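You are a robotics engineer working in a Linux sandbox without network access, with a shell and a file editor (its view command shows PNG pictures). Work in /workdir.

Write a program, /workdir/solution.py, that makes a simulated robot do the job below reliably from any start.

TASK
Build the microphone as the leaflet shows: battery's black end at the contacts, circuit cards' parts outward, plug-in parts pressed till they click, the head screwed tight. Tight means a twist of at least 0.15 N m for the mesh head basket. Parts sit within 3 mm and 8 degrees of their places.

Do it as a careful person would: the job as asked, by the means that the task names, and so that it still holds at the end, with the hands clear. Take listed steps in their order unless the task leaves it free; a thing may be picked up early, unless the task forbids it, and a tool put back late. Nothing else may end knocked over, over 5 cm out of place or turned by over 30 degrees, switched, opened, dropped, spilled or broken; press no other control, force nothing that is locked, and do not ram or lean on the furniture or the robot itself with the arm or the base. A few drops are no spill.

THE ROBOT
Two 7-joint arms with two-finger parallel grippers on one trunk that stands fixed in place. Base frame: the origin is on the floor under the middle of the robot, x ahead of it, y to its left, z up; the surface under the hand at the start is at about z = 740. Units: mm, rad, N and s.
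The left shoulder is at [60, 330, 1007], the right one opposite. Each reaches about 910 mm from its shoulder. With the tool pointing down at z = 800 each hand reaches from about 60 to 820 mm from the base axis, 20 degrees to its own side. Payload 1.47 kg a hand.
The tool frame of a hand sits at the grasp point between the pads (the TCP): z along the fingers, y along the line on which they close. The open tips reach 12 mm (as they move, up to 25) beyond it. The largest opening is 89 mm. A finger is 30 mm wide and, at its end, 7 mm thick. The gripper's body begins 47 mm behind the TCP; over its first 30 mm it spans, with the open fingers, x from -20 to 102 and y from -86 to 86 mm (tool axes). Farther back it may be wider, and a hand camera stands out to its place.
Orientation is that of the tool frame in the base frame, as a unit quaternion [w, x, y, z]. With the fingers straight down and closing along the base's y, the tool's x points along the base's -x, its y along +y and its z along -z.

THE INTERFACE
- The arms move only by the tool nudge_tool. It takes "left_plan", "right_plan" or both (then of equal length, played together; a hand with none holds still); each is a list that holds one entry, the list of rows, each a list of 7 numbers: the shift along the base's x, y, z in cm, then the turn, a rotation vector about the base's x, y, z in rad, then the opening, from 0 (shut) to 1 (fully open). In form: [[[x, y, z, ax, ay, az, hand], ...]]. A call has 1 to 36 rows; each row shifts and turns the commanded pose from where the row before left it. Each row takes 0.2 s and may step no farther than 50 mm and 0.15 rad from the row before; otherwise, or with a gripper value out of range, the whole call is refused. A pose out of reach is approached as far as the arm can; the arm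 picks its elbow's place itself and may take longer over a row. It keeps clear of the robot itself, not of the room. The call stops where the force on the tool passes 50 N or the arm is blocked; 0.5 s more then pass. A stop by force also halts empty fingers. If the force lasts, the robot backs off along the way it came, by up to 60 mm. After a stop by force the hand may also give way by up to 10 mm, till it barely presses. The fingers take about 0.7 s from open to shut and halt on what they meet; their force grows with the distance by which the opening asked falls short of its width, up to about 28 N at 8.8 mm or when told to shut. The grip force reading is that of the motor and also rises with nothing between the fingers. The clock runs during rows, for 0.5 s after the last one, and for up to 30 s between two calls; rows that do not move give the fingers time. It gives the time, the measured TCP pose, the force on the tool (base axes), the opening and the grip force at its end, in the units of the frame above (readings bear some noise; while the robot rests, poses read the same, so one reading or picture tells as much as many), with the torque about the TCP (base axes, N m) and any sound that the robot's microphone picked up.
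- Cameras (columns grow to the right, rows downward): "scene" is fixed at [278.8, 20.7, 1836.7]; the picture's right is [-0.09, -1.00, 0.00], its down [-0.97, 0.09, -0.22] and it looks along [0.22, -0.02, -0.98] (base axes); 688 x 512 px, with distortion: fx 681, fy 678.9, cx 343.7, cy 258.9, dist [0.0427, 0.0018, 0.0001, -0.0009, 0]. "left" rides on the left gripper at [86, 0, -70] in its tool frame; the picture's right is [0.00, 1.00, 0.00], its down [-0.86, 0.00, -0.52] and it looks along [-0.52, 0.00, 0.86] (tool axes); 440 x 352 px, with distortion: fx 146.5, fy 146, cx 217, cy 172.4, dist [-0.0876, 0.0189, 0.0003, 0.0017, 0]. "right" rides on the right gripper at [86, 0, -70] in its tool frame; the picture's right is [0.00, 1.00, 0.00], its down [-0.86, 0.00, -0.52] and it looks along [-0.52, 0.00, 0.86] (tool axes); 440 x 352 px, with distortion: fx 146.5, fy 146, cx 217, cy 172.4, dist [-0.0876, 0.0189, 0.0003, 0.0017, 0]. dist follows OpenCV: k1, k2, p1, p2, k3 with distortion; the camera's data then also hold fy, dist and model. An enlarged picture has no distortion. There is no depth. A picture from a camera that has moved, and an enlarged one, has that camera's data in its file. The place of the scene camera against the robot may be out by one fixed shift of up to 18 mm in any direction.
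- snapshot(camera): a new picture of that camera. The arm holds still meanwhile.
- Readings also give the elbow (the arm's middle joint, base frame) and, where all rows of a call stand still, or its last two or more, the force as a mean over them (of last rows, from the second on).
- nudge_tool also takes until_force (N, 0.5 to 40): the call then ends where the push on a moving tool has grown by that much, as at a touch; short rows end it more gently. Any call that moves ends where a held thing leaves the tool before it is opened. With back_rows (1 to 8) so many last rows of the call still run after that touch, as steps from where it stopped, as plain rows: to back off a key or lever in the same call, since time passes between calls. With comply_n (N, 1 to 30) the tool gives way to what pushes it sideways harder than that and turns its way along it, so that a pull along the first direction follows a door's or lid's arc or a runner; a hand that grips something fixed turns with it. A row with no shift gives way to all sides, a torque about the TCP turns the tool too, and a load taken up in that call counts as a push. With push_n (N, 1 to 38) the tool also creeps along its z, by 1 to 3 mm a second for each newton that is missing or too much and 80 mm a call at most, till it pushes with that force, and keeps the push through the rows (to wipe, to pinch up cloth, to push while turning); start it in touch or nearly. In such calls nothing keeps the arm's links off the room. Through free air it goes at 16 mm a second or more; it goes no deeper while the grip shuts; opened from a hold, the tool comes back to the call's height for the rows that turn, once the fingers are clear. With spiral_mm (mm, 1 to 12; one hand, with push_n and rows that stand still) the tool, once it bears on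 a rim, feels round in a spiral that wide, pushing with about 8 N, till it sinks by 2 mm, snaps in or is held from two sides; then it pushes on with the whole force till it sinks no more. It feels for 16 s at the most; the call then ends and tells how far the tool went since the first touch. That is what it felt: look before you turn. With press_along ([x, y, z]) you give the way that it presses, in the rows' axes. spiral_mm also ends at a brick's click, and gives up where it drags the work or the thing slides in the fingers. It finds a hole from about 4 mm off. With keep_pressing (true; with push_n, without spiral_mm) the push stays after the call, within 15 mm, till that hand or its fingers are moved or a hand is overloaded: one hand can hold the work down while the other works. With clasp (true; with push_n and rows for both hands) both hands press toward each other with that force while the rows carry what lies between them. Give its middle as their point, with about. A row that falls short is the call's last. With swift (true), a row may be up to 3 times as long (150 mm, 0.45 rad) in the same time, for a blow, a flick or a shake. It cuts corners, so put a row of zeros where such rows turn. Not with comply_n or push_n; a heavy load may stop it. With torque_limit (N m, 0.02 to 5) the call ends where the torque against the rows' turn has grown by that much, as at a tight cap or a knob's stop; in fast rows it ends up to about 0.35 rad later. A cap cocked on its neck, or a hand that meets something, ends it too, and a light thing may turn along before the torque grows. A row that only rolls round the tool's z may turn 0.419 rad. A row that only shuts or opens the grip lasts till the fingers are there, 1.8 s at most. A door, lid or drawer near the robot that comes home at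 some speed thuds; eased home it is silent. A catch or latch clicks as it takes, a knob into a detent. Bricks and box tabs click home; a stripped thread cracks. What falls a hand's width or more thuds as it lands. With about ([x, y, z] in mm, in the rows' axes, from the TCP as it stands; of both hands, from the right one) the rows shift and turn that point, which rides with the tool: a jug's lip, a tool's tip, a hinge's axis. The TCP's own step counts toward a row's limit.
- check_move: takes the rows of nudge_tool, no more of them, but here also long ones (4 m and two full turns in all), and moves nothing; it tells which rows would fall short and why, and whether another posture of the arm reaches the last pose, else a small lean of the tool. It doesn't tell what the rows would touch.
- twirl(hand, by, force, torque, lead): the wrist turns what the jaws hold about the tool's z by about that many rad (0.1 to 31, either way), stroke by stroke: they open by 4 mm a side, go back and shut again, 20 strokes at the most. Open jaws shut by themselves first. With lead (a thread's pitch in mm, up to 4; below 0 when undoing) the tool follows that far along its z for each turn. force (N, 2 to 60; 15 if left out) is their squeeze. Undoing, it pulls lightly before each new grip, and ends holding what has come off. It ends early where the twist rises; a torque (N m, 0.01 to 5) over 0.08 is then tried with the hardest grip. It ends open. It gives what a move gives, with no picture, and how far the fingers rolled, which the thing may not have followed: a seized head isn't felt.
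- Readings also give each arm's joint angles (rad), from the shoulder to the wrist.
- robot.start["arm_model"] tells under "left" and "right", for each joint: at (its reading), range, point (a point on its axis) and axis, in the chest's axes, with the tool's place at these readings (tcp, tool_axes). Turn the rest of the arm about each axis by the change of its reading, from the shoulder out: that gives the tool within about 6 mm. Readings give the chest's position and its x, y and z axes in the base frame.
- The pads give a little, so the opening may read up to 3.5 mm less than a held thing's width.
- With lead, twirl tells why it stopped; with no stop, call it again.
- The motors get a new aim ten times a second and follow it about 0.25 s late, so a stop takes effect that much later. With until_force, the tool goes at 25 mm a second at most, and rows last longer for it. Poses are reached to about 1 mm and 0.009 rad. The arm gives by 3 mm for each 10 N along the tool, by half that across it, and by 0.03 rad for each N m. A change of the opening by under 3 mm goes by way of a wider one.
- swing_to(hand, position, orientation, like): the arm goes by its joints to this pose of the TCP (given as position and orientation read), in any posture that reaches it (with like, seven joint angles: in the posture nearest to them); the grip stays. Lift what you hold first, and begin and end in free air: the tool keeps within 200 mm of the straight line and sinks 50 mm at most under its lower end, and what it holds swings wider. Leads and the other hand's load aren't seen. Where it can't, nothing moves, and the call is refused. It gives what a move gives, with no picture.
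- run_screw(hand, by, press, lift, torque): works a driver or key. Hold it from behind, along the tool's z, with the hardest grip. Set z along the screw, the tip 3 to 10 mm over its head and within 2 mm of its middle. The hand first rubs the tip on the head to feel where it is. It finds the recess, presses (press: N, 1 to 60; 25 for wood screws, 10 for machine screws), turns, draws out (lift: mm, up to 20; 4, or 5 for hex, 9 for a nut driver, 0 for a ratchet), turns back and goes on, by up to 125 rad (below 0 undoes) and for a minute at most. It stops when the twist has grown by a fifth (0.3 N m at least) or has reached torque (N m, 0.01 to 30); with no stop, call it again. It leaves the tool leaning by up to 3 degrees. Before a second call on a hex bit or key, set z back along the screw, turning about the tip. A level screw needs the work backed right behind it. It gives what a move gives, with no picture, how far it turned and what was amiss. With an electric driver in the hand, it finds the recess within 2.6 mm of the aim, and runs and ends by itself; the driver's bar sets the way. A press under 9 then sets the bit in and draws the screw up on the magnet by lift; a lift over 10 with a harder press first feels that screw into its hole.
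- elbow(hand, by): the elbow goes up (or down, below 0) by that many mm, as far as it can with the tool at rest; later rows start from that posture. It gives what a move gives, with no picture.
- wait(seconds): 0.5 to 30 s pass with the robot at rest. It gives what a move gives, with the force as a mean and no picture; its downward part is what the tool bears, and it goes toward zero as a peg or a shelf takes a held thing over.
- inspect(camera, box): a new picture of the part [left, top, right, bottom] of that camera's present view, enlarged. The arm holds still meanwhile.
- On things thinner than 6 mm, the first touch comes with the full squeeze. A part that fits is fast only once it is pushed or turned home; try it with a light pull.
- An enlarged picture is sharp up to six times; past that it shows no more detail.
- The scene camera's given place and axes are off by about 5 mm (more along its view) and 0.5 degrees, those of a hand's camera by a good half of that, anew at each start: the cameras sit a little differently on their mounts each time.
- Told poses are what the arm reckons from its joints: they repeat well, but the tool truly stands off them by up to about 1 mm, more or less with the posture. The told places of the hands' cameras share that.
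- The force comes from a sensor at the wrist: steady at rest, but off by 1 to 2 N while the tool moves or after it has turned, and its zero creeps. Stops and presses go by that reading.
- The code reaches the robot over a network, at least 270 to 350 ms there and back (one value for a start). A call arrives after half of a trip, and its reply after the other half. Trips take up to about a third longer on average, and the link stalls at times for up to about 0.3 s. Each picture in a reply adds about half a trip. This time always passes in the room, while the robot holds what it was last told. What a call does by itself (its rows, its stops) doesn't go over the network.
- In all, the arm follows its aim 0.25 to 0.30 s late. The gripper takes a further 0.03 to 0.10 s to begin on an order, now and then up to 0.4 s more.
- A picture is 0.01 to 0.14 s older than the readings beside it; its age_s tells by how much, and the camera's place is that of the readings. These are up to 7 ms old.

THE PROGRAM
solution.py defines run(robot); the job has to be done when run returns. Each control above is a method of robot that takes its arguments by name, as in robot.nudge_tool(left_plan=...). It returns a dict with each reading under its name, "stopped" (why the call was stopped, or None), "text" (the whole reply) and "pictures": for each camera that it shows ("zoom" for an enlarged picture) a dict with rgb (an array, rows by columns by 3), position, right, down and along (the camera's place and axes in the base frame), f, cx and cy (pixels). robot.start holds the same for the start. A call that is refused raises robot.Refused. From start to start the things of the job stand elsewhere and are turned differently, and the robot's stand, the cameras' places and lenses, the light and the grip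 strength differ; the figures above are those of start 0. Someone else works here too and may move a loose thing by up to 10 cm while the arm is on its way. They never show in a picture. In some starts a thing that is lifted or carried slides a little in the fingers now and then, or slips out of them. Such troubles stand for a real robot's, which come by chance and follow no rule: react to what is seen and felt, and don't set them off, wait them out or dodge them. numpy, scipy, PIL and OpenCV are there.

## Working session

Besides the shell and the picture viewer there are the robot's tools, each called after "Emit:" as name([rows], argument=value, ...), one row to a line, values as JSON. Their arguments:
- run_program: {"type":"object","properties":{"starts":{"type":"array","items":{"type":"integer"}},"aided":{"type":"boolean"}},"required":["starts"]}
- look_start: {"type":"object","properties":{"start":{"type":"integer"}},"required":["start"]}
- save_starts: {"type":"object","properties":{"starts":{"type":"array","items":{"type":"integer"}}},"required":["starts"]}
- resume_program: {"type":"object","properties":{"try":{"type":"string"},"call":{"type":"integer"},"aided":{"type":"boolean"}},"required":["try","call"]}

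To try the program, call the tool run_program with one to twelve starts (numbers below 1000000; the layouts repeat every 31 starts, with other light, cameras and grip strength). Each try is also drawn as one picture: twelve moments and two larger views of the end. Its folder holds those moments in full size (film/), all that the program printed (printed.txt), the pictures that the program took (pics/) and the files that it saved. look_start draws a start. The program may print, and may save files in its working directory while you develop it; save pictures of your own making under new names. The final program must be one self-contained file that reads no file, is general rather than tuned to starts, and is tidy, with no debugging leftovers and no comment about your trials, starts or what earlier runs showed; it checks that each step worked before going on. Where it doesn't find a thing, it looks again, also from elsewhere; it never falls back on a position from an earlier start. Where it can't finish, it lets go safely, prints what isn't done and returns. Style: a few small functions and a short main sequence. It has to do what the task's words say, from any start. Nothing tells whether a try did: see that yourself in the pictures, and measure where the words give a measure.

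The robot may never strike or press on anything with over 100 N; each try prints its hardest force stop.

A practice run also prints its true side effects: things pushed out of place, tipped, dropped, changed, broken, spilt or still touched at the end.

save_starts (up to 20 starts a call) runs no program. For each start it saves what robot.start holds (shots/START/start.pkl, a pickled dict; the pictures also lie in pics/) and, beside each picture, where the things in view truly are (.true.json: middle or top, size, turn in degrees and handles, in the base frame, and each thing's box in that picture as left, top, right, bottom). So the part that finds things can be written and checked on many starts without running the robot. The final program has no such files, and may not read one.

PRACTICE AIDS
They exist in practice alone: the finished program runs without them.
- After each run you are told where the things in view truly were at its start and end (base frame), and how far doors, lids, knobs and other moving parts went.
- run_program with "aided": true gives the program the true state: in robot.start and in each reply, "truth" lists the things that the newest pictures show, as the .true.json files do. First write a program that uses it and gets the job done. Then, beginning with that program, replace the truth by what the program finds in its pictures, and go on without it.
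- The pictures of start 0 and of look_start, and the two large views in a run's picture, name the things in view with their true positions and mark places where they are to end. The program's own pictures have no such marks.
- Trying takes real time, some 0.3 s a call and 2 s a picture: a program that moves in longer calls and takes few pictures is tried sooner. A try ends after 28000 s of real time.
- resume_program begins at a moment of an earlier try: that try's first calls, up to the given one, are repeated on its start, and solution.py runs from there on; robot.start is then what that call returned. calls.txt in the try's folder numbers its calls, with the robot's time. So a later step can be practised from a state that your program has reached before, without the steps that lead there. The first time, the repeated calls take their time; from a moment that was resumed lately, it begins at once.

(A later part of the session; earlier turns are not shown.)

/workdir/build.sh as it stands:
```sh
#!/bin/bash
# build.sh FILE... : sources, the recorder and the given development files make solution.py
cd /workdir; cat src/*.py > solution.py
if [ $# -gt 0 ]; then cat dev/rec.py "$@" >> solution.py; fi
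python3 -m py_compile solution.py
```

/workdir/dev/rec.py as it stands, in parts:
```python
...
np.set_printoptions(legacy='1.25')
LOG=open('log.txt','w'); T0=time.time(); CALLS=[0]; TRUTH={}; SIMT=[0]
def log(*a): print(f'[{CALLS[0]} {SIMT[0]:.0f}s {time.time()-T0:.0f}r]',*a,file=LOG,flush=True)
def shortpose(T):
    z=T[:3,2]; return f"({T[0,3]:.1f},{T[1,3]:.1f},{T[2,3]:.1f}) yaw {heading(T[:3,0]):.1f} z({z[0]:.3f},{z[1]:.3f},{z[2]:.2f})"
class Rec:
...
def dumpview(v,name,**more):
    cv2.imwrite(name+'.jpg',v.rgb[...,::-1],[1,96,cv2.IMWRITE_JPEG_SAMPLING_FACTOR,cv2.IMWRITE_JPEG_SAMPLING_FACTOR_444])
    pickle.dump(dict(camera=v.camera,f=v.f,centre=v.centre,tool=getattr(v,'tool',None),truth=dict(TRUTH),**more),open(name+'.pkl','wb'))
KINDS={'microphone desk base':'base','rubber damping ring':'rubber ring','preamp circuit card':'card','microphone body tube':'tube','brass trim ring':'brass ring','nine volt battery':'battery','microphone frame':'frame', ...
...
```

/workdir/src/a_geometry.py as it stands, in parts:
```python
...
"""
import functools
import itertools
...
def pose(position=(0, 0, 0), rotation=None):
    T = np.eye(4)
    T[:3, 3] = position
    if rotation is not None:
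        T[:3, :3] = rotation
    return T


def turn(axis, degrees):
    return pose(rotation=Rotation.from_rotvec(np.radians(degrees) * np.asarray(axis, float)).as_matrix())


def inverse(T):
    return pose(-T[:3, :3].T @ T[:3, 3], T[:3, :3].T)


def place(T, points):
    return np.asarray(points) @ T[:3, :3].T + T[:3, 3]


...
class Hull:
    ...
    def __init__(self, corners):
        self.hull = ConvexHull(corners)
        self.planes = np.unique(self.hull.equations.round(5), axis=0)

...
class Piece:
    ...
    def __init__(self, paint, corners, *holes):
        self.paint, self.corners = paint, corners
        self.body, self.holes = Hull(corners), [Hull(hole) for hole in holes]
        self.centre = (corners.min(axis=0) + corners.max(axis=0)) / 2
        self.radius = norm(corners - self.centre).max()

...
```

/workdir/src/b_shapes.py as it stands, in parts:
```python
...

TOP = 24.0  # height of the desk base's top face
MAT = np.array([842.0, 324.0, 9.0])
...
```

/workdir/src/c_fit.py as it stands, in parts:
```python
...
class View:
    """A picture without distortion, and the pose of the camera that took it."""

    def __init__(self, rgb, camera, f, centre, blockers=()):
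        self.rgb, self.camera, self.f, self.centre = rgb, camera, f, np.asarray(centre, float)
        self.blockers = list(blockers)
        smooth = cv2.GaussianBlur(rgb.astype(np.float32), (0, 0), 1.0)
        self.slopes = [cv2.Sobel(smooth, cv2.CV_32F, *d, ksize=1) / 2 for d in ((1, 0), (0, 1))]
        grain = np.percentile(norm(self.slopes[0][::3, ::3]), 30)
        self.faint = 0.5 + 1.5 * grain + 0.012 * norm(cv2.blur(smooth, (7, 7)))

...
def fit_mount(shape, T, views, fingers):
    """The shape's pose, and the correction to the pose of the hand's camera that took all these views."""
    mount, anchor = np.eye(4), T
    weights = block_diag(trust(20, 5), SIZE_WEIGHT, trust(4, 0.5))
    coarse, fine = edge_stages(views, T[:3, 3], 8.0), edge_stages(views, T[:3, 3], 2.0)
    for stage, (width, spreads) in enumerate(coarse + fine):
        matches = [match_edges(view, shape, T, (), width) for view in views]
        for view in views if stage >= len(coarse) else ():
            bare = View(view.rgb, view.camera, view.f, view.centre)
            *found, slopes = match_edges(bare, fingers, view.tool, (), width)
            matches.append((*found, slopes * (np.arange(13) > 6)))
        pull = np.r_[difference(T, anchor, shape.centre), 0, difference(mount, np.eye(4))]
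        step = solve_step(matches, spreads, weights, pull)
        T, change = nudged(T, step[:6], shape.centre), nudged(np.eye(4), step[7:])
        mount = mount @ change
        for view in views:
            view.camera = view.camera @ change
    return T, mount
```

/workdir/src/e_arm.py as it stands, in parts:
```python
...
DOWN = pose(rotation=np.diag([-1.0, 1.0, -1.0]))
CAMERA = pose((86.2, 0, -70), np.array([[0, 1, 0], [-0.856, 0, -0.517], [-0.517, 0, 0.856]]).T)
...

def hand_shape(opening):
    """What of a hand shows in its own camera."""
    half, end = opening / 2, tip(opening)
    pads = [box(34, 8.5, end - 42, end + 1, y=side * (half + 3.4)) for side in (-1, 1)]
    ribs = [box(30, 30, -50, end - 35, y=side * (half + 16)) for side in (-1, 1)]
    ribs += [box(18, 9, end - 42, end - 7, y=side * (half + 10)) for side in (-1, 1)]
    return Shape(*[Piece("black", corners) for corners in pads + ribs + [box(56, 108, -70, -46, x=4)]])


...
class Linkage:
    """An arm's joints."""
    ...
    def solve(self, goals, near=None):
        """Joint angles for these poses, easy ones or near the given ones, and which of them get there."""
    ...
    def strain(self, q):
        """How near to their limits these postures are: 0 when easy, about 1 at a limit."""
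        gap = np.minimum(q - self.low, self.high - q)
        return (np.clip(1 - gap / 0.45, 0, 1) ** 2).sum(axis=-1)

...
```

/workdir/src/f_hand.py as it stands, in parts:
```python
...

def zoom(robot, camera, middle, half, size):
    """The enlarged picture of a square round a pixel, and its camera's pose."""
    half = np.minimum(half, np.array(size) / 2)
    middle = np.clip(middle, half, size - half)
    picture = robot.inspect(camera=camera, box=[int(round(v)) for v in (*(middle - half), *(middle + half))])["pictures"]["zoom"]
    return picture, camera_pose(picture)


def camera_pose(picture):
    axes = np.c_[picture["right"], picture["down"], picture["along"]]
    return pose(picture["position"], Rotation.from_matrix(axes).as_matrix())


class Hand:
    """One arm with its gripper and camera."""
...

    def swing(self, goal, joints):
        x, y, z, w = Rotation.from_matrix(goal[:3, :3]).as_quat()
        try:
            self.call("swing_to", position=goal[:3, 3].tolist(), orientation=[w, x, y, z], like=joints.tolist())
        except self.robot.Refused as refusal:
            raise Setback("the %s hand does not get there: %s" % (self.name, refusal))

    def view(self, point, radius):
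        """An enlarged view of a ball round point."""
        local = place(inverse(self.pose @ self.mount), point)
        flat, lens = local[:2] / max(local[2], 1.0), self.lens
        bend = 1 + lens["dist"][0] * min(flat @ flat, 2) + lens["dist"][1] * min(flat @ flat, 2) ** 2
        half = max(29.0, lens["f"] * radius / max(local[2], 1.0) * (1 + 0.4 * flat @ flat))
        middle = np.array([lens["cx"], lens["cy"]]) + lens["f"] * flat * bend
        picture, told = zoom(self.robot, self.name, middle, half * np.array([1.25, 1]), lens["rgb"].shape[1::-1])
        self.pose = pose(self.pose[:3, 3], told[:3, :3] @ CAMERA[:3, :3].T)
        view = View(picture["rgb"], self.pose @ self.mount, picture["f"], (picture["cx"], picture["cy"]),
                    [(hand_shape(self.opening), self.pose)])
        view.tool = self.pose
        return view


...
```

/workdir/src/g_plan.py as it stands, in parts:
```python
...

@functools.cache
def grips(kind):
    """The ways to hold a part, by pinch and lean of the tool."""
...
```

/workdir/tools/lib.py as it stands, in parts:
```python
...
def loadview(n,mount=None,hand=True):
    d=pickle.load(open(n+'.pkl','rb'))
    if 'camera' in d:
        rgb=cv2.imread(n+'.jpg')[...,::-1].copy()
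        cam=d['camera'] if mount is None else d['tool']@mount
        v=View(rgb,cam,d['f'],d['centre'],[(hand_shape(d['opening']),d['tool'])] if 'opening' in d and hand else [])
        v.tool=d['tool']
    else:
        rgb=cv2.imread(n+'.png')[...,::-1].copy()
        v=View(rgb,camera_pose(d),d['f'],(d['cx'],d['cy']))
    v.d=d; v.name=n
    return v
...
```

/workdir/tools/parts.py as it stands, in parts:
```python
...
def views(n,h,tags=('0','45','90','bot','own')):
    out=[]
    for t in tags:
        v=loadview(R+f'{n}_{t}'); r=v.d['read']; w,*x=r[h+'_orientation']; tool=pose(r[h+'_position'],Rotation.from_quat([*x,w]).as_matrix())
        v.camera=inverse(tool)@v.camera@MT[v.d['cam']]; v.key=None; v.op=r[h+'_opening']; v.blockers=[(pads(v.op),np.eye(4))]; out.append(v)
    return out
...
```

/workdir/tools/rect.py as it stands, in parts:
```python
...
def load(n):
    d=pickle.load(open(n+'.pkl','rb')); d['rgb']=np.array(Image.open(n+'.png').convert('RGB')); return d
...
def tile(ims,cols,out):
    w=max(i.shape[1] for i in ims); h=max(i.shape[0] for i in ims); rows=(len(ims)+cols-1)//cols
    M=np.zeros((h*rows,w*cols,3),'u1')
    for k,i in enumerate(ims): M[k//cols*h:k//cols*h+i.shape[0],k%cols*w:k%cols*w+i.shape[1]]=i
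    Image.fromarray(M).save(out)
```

View /workdir/view/a.png

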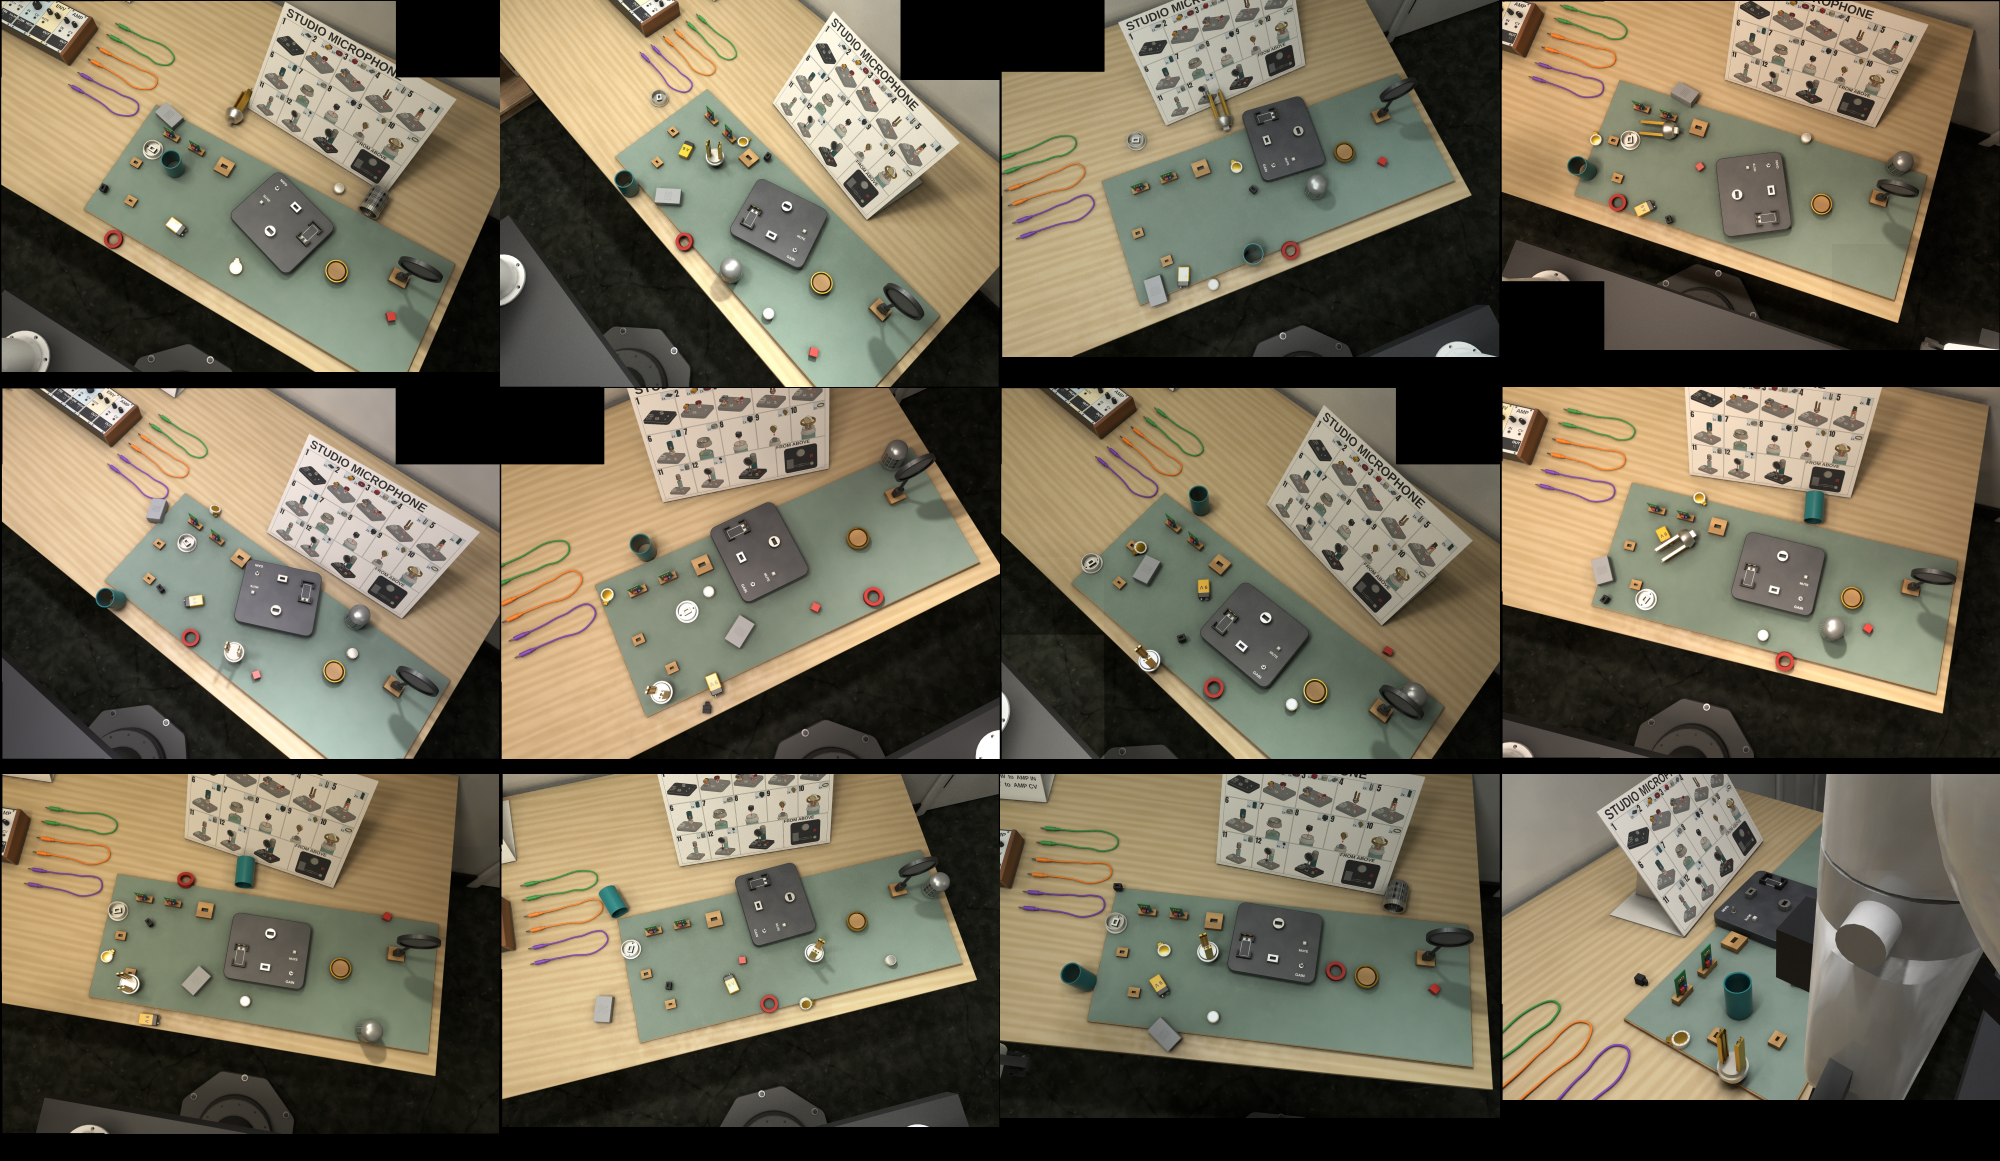

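```bash
cd /workdir && python3 - <<'E'
exec(open('/workdir/tools/lib.py').read())
ims=[]
for s in [36,42,44,46]:
    for h in ('left','right'):
        v=loadview(f'runs/010_start{s}/wide_{h}'); ims.append(v.rgb); print(s,v.f,v.centre,v.eye,v.rgb.shape)
tile(ims,4,'view/a.png')
for s in range(20):
    d=pickle.load(open(f'shots/{s}/start.pkl','rb')); p=d['pictures']['scene']; print(s,np.round(p['position']),round(d['pictures']['left']['f']),d['pictures']['left']['rgb'].shape[:2],np.round(d['left_position']),np.round(d['right_position']))
E
```

```text
36 131.5 [219.  171.7] [ 429.31  144.8  1130.15] (351, 440, 3)
36 131.5 [219.  171.7] [ 429.39 -144.61 1129.81] (351, 440, 3)
42 131.5 [219.  171.7] [ 429.44  144.28 1130.  ] (351, 440, 3)
42 131.5 [219.  171.7] [ 429.39 -144.33 1129.46] (351, 440, 3)
44 131.5 [219.  171.7] [ 430.08  143.14 1129.68] (351, 440, 3)
44 131.5 [219.  171.7] [ 429.22 -144.48 1130.  ] (351, 440, 3)
46 131.5 [219.  171.7] [ 430.19  144.34 1129.3 ] (351, 440, 3)
46 131.5 [219.  171.7] [ 429.47 -143.86 1129.41] (351, 440, 3)
0 [ 279.   21. 1837.] 146 (352, 440) [ 400.  295. 1138.] [ 384.  -80. 1105.]
1 [ 194.  -24. 2164.] 146 (352, 440) [ 371.  124. 1111.] [ 374. -115. 1142.]
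2 [ 380.   -6. 1861.] 146 (352, 440) [ 404.  225. 1059.] [ 481. -117. 1046.]
3 [ 385. -228. 1772.] 146 (352, 440) [ 397.  238. 1102.] [ 384.  -79. 1103.]
4 [ 300. -180. 1814.] 146 (352, 440) [ 353.  171. 1153.] [ 362. -148. 1132.]
5 [ 440. -249. 1837.] 146 (352, 440) [ 373.  119. 1093.] [ 370. -129. 1143.]
6 [ 250. -143. 1850.] 146 (352, 440) [ 344.  189. 1116.] [ 372. -123. 1093.]
7 [ 292. -104. 1788.] 146 (352, 440) [ 428.  176. 1048.] [ 349. -177. 1129.]
8 [ 343. -119. 1811.] 146 (352, 440) [ 383.  259. 1094.] [ 376. -111. 1141.]
9 [ 368. -337. 1790.] 146 (352, 440) [ 420.  196. 1052.] [ 360. -153. 1110.]
10 [ 330. -130. 1792.] 146 (352, 440) [ 377.  268. 1065.] [ 369. -131. 1073.]
11 [ 404. -328. 1788.] 146 (352, 440) [ 442.  139. 1045.] [ 358. -160. 1122.]
12 [ 346.  -55. 1769.] 146 (352, 440) [ 388.  252. 1122.] [ 384.  -76. 1077.]
13 [ 325.   10. 1886.] 146 (352, 440) [ 376.  110. 1148.] [ 352. -172. 1155.]
14 [ 332.  129. 1859.] 146 (352, 440) [ 476.  394. 1051.] [ 390.  -40. 1092.]
15 [ -40.  375. 1463.] 146 (352, 440) [ 412.  212. 1092.] [ 442. -135. 1060.]
16 [ 408. -194. 1803.] 146 (352, 440) [ 372.  122. 1095.] [ 355. -166. 1094.]
17 [ 268. -300. 1802.] 146 (352, 440) [ 368.  136. 1148.] [ 356. -163. 1096.]
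18 [ 263.  -43. 1822.] 146 (352, 440) [ 338.  197. 1147.] [ 383.  -83. 1070.]
19 [ 405.   70. 1837.] 146 (352, 440) [ 494.  425. 1070.] [ 450. -109. 1055.]
```

View /workdir/view/a.png

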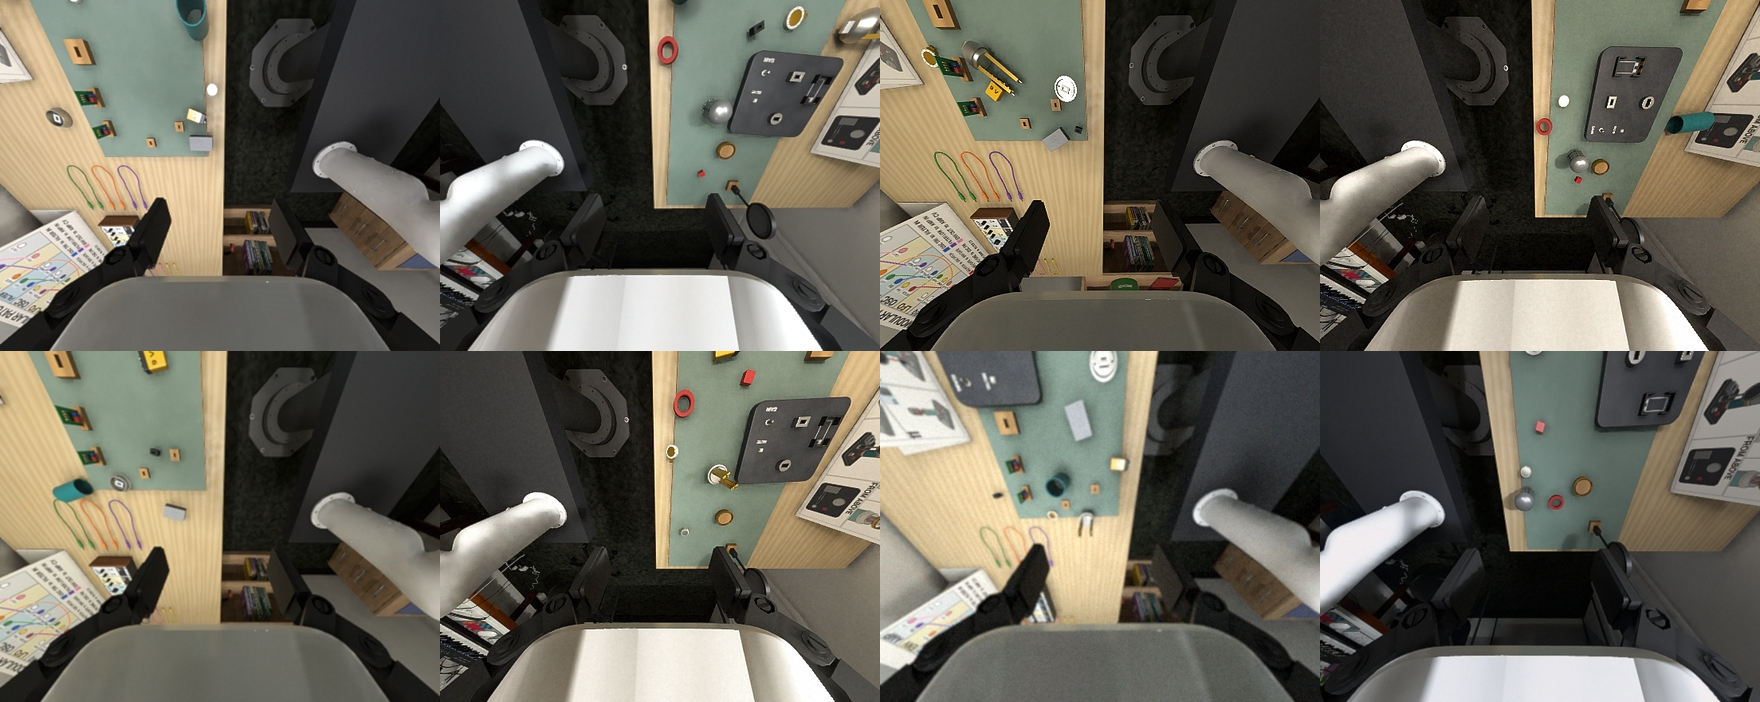

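```bash
cd /workdir && python3 - <<'E'
exec(open('/workdir/tools/lib.py').read())
d=pickle.load(open('shots/0/start.pkl','rb'))
for n,s in(('left',1),('right',-1)):
    a=Linkage(d['arm_model'][n],np.array(d['chest position']))
    print(a.low,a.high)
    for z in (1150,1200,1250):
        P=[pose((x,y*s,z))@DOWN for y in(80,240,400) for x in (500,550,600,650)]
        q,ok=a.solve(P); print(n,z,np.where(ok,a.strain(q),9))
    print(a.solve([pose((550,240*s,1200))@DOWN]))
for s in range(20):
    t=json.load(open(f'shots/{s}/pics/000_scene.true.json')) if 'json' in dir() else __import__('json').load(open(f'shots/{s}/pics/000_scene.true.json'))
    print(s,len(t['things']),end='; ')
E
```

```text
[-2.91 -1.88 -2.91  0.68 -2.91 -1.52 -2.91] [2.91 1.92 2.91 3.02 2.91 2.97 2.91]
left 1150 [0.13 0.23 9.   9.   1.   1.   1.01 9.   1.   1.   1.   9.  ]
left 1200 [0.16 9.   9.   9.   9.   1.   9.   9.   9.   1.   2.   9.  ]
left 1250 [9.   9.   9.   9.   1.04 9.   9.   9.   1.02 9.   9.   9.  ]
(array([[-0.08,  0.22,  0.33,  1.1 , -0.07,  1.84, -2.91]]), array([ True]))
[-2.91 -1.88 -2.91  0.68 -2.91 -1.52 -2.91] [2.91 1.92 2.91 3.02 2.91 2.97 2.91]
right 1150 [0.13 0.23 9.   9.   1.   1.   1.01 9.   1.   1.   1.   9.  ]
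right 1200 [0.16 9.   9.   9.   9.   1.   9.   9.   9.   1.   2.   9.  ]
right 1250 [9.   9.   9.   9.   1.04 9.   9.   9.   1.02 9.   9.   9.  ]
(array([[-0.08,  0.22,  0.33,  1.1 , -0.07,  1.84, -2.91]]), array([ True]))
0 16; 1 16; 2 16; 3 16; 4 16; 5 16; 6 16; 7 16; 8 16; 9 16; 10 16; 11 16; 12 16; 13 16; 14 16; 15 16; 16 16; 17 16; 18 16; 19 16; 
```

```bash
cd /workdir && python3 - <<'E'
s=open('src/f_hand.py').read()
a=s.index('def zoom(robot'); b=s.index('def camera_pose')
s=s[:a]+s[b:]
a=s.index('    def view(self, point, radius):')
s=s[:a]+'''    def pixels(self, points):
        """Where points show in the camera's plain picture."""
        local, (k1, k2, *_) = place(inverse(self.pose @ self.mount), points), self.lens["dist"]
        flat = local[..., :2] / np.maximum(local[..., 2:], 1.0)
        off = np.minimum(np.sum(flat ** 2, axis=-1, keepdims=True), 3)
        return np.array([self.lens["cx"], self.lens["cy"]]) + self.lens["f"] * flat * (1 + k1 * off + k2 * off ** 2)

    def zoom(self, middle, half):
        """The enlarged view of a box of the plain picture."""
        size = np.array(self.lens["rgb"].shape[1::-1])
        half = np.minimum(half * size / size[1], size / 2)
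        middle = np.clip(middle, half, size - half)
        corners = [int(round(v)) for v in (*(middle - half), *(middle + half))]
        picture = self.robot.inspect(camera=self.name, box=corners)["pictures"]["zoom"]
        self.pose = pose(self.pose[:3, 3], camera_pose(picture)[:3, :3] @ CAMERA[:3, :3].T)
        return View(picture["rgb"], self.pose @ self.mount, picture["f"], (picture["cx"], picture["cy"]), self.pose,
                    self.opening)

    def view(self, points, margin=10.0):
        """An enlarged view that shows these points."""
        uv = self.pixels(np.vstack([points + margin * way for way in (X, -X, Y, -Y)]))
        low, high = uv.min(axis=0), uv.max(axis=0)
        return self.zoom((low + high) / 2, max(29.0, *((high - low) / [2.5, 2])))

    def overview(self, low, high):
        """The table between two corners (x, y) as seen from here, pieced together from enlarged views."""
        uv = self.pixels(np.array([(x, y, TABLE) for x, y in itertools.product(*np.linspace(low, high, 30).T)]))
        uv = np.clip(uv, 0, self.lens["rgb"].shape[1::-1])
        span = np.ptp(uv, axis=0)
        counts = np.ceil(span / [80, 63]).astype(int)
        eye, scale = (self.pose @ self.mount)[:3, 3], 1.6
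        camera, f = pose(eye, -np.array([Y, X, Z])), scale * (eye[2] - TABLE)
        centre = scale * (high - eye[:2])[::-1]
        canvas = np.zeros((*(scale * (np.array(high) - low)).astype(int), 3), np.uint8)
        for cell in itertools.product(*map(range, counts)):
            middle = uv.min(axis=0) + (np.array(cell) + 0.5) * span / counts
            if np.any(np.all(np.abs(uv - middle) < span / counts / 2, axis=1)):
                tile = self.zoom(middle, 35.0)
                TILES.append(tile)
                warp = lens_matrix(f, centre) @ camera[:3, :3].T @ tile.camera[:3, :3] @ np.linalg.inv(lens_matrix(tile.f, tile.centre))
                cv2.warpPerspective(tile.rgb, warp, canvas.shape[1::-1], canvas, borderMode=cv2.BORDER_TRANSPARENT)
        return View(canvas, camera, f, centre, self.pose, self.opening)
'''
s=s.replace('''def camera_pose(picture):''','''def lens_matrix(f, centre):
    return np.array([[f, 0, centre[0]], [0, f, centre[1]], [0, 0, 1]])


def camera_pose(picture):''')
s=s.replace('''    def swing(self, goal, joints):
''','''    def swing(self, goal, joints=None):
        joints = self.arm.solve([goal])[0][0] if joints is None else joints
''')
open('src/f_hand.py','w').write(s)
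s=open('src/c_fit.py').read()
s=s.replace('''    def __init__(self, rgb, camera, f, centre, blockers=()):
        self.rgb, self.camera, self.f, self.centre = rgb, camera, f, np.asarray(centre, float)
        self.blockers = list(blockers)
''','''    def __init__(self, rgb, camera, f, centre, tool, opening):
        self.rgb, self.camera, self.f, self.centre = rgb, camera, f, np.asarray(centre, float)
        self.tool, self.opening = tool, opening
        self.blockers = [(hand_shape(round(opening)), tool)]
''')
s=s.replace('''            bare = View(view.rgb, view.camera, view.f, view.centre)
''','''            bare = copy.copy(view)
            bare.blockers = []
''')
open('src/c_fit.py','w').write(s)
s=open('src/a_geometry.py').read()
s=s.replace('import functools','import copy\nimport functools')
open('src/a_geometry.py','w').write(s)
s=open('src/e_arm.py').read()
s=s.replace('def hand_shape(','@functools.cache\ndef hand_shape(')
open('src/e_arm.py','w').write(s)
s=open('src/b_shapes.py').read()
s=s.replace('TOP = 24.0','TABLE = 740.0\nTOP = 24.0')
open('src/b_shapes.py','w').write(s)
s=open('dev/rec.py').read()
s=s.replace("tool=getattr(v,'tool',None),","tool=v.tool,opening=v.opening,").replace("LOG=open","TILES=[]; LOG=open")
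open('dev/rec.py','w').write(s)
s=open('tools/lib.py').read()
a=s.index("    if 'camera' in d:"); b=s.index("    v.d=d")
s=s[:a]+'''    if 'camera' in d:
        rgb=cv2.imread(n+'.jpg')[...,::-1].copy()
        cam=d['camera'] if mount is None else d['tool']@mount
        v=View(rgb,cam,d['f'],d['centre'],d['tool'] if d.get('tool') is not None else np.eye(4),d.get('opening',88))
        if not hand: v.blockers=[]
    else:
        rgb=cv2.imread(n+'.png')[...,::-1].copy()
        v=View(rgb,camera_pose(d),d['f'],(d['cx'],d['cy']),np.eye(4),88); v.blockers=[]
'''+s[b:]
open('tools/lib.py','w').write(s)
E
cat > dev/collect2.py <<'E'
def run(robot):
    robot=Rec(robot); hands=[Hand(robot,n) for n in('left','right')]
    for h in hands: h.swing(pose((455,240*h.side,1200))@turn(Y,-15)@turn(Z,180)@DOWN); log(h.joints,shortpose(h.pose))
    for h in hands:
        ys=sorted([-120*h.side,640*h.side]); del TILES[:]
        dumpview(h.overview(np.array([260,ys[0]]),np.array([930,ys[1]])),h.name); log([ (round(t.f),np.median(t.rgb)) for t in TILES])
E
./build.sh dev/collect2.py
```

```text
(no output)
```

Emit:
run_program(starts=[46], aided=true)

```text
start 46: the program ran to its end; ended at 24 s after 34 calls; force stops 0; side effects: none; picture: runs/011_start46/film.png
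truly, at the start (base frame, mm): microphone desk base middle [634.0, -18.0, 768.0], turned 92.0 degrees; rubber damping ring middle [480.0, -299.0, 756.0], turned -48.0 degrees; preamp circuit card middle [634.0, 197.0, 780.0], turned -89.0 degrees; preamp circuit card middle [632.0, 272.0, 780.0], turned -89.0 degrees; microphone body tube middle [533.0, 240.0, 785.0], turned -104.0 degrees; brass trim ring middle [548.0, -251.0, 765.0], turned -89.0 degrees; nine volt battery middle [375.0, 197.0, 758.0], turned 85.0 degrees; microphone frame middle [466.0, 351.0, 805.0], turned 3.0 degrees; capsule deck middle [420.0, 18.0, 758.0], turned 6.0 degrees; capsule saddle middle [728.0, 282.0, 749.0], turned 175.0 degrees; microphone capsule middle [581.0, 347.0, 754.0], turned -60.0 degrees; mesh head basket middle [392.0, -277.0, 785.0], turned 164.0 degrees; battery cover middle [473.0, 110.0, 760.0], turned -163.0 degrees; gain knob middle [395.0, -212.0, 758.0], turned 90.0 degrees; mute button cap middle [432.0, -117.0, 756.0], turned 163.0 degrees; pop filter middle [611.0, -384.0, 850.0], turned -89.0 degrees
truly, at the end (base frame, mm): microphone desk base middle [634.0, -18.0, 768.0], turned 92.0 degrees; rubber damping ring middle [480.0, -299.0, 756.0], turned -48.0 degrees; preamp circuit card middle [634.0, 197.0, 780.0], turned -89.0 degrees; preamp circuit card middle [632.0, 272.0, 780.0], turned -89.0 degrees; microphone body tube middle [533.0, 240.0, 785.0], turned -104.0 degrees; brass trim ring middle [548.0, -251.0, 765.0], turned -89.0 degrees; nine volt battery middle [375.0, 197.0, 758.0], turned 85.0 degrees; microphone frame middle [466.0, 351.0, 805.0], turned 3.0 degrees; capsule deck middle [420.0, 18.0, 758.0], turned 6.0 degrees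; capsule saddle middle [728.0, 282.0, 749.0], turned 175.0 degrees; microphone capsule middle [581.0, 347.0, 754.0], turned -60.0 degrees; mesh head basket middle [392.0, -277.0, 785.0], turned 164.0 degrees; battery cover middle [473.0, 110.0, 760.0], turned -163.0 degrees; gain knob middle [395.0, -212.0, 758.0], turned 90.0 degrees; mute button cap middle [432.0, -117.0, 756.0], turned 163.0 degrees; pop filter middle [611.0, -384.0, 850.0], turned -89.0 degrees
```

```bash
cd /workdir && cat runs/011_start46/log.txt && python3 - <<'E'
exec(open('/workdir/tools/lib.py').read())
tile([cv2.resize(loadview(f'runs/011_start46/{h}').rgb,None,fx=.8,fy=.8,interpolation=cv2.INTER_AREA) for h in('left','right')],2,'view/a.png')
E
```

```text
[1 4s 2r] [ 0.27 -0.38 -0.01  1.82 -0.07  1.45  0.26] (454.8,240.1,1200.5) yaw -0.1 z(0.258,0.004,-0.97)
[2 8s 3r] [ 0.23 -0.38  0.02  1.82 -0.05  1.45  0.25] (454.7,-240.4,1200.0) yaw 0.2 z(0.260,0.004,-0.97)
[18 8s 13r] [(605, 180.0), (609, 177.0), (631, 197.0), (646, 171.0), (598, 228.0), (626, 186.0), (683, 163.0), (708, 144.0), (607, 209.0), (637, 145.0), (691, 134.0), (716, 127.0), (609, 188.0), (617, 133.0), (654, 132.0), (670, 144.0)]
[34 8s 20r] [(603, 189.0), (610, 119.0), (645, 116.0), (662, 113.0), (602, 156.0), (634, 115.0), (690, 125.0), (713, 134.0), (605, 128.0), (632, 119.0), (686, 118.0), (710, 121.0), (612, 71.0), (618, 12.0), (648, 13.0), (663, 20.0)]
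```

View /workdir/view/a.png

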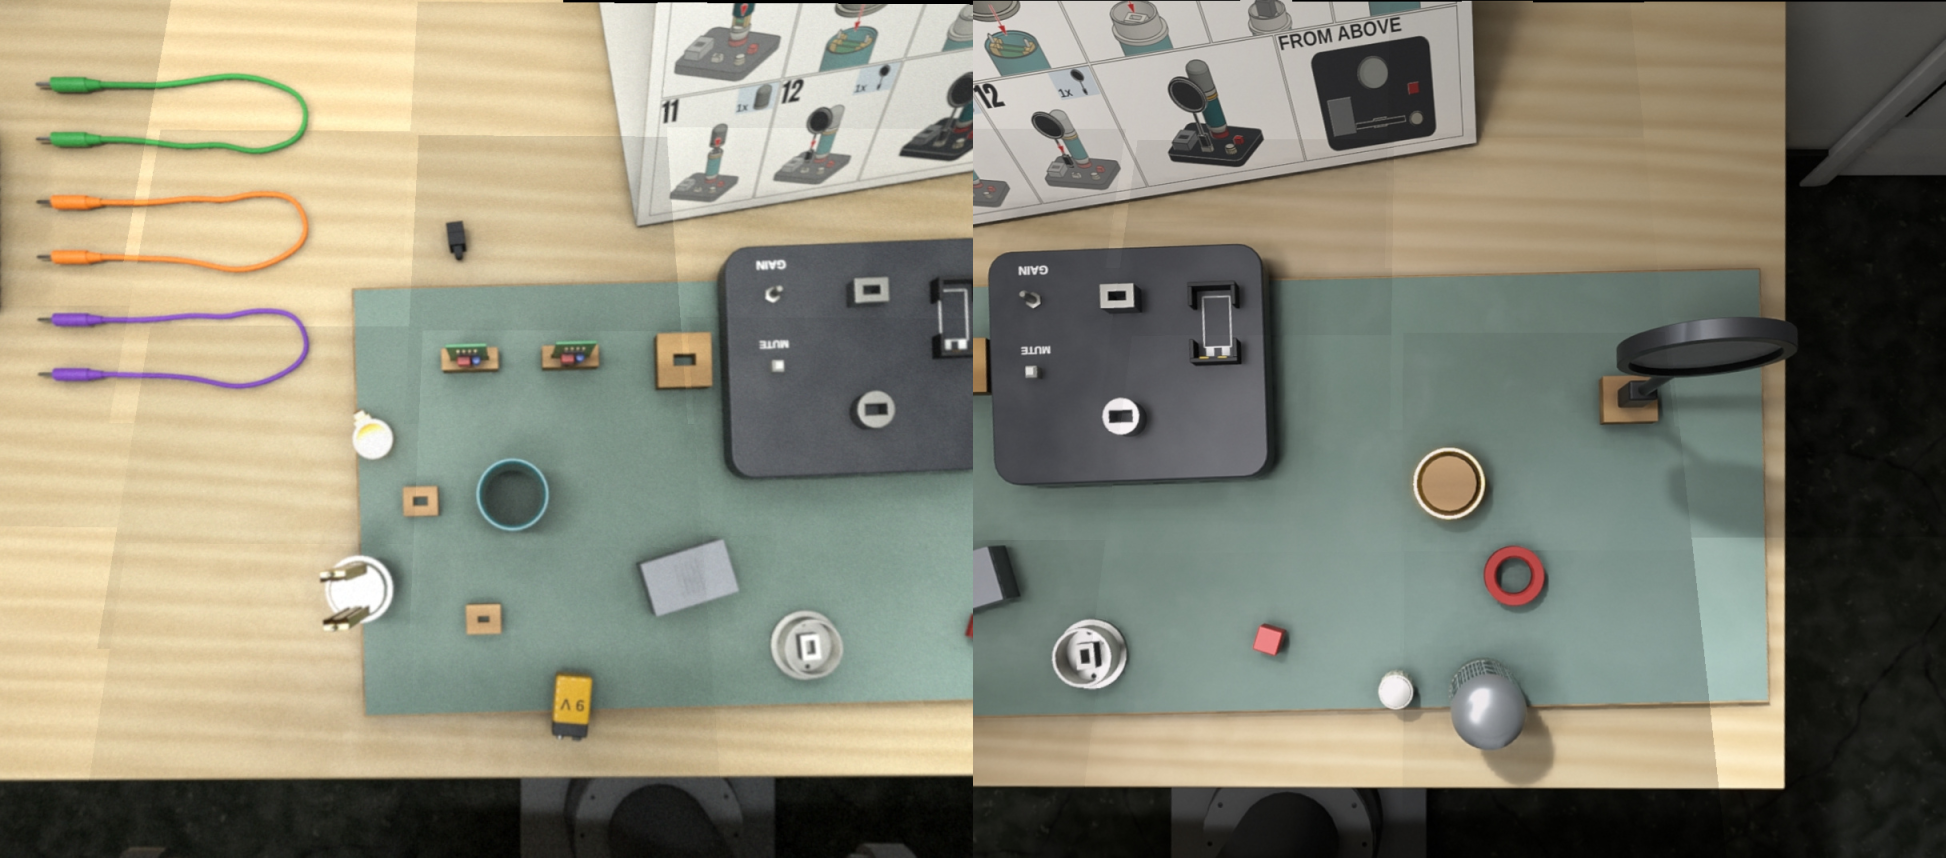

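```bash
cd /workdir && python3 - <<'E'
s=open('src/f_hand.py').read()
a=s.index('    def overview(self, low, high):')
s=s[:a]+'''    def overview(self, low, high):
        """The table between two corners (x, y) as seen from here, pieced together from enlarged views."""
        eye, scale = (self.pose @ self.mount)[:3, 3], 1.6
        camera, f = pose(eye, -np.array([Y, X, Z])), scale * (eye[2] - TABLE)
        centre, size = scale * (high - eye[:2])[::-1], (scale * (high - low)).astype(int)[::-1]

        def laid(view):
            warp = lens_matrix(f, centre) @ camera[:3, :3].T @ view.camera[:3, :3]
            warp = warp @ np.linalg.inv(lens_matrix(view.f, view.centre))
            whole = cv2.warpPerspective(np.ones(view.rgb.shape[:2], np.float32), warp, size) > 0.999
            return cv2.warpPerspective(view.rgb, warp, size).astype(np.float32), whole

        uv = self.pixels(np.array([(x, y, TABLE) for x, y in itertools.product(*np.linspace(low, high, 30).T)]))
        uv = np.clip(uv, 0, self.lens["rgb"].shape[1::-1])
        span = np.ptp(uv, axis=0)
        counts = np.ceil(span / [80, 63]).astype(int)
        wide, _ = laid(self.zoom(np.zeros(2), np.inf))
        canvas = wide.copy()
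        for cell in itertools.product(*map(range, counts)):
            middle = uv.min(axis=0) + (np.array(cell) + 0.5) * span / counts
            if np.any(np.all(np.abs(uv - middle) < span / counts / 2, axis=1)):
                tile, whole = laid(self.zoom(middle, 35.0))
                lit = whole & (wide[..., 1] > 0.8 * np.median(wide[whole, 1]))
                canvas[whole] = tile[whole] * np.median((wide[lit] + 1) / (tile[lit] + 1))
        return View(np.minimum(canvas, 255).astype(np.uint8), camera, f, centre, self.pose, self.opening)
'''
open('src/f_hand.py','w').write(s)
E
cat > dev/collect2.py <<'E'
def run(robot):
    robot=Rec(robot); hands=[Hand(robot,n) for n in('left','right')]
    for h in hands: h.swing(pose((460,240*h.side,1200))@turn(Y,-15)@turn(Z,180)@DOWN); log(h.joints,shortpose(h.pose))
    for h in hands:
        ys=sorted([-140*h.side,640*h.side])
        dumpview(h.overview(np.array([260,ys[0]]),np.array([930,ys[1]])),h.name)
E
./build.sh dev/collect2.py
```

```text
(no output)
```

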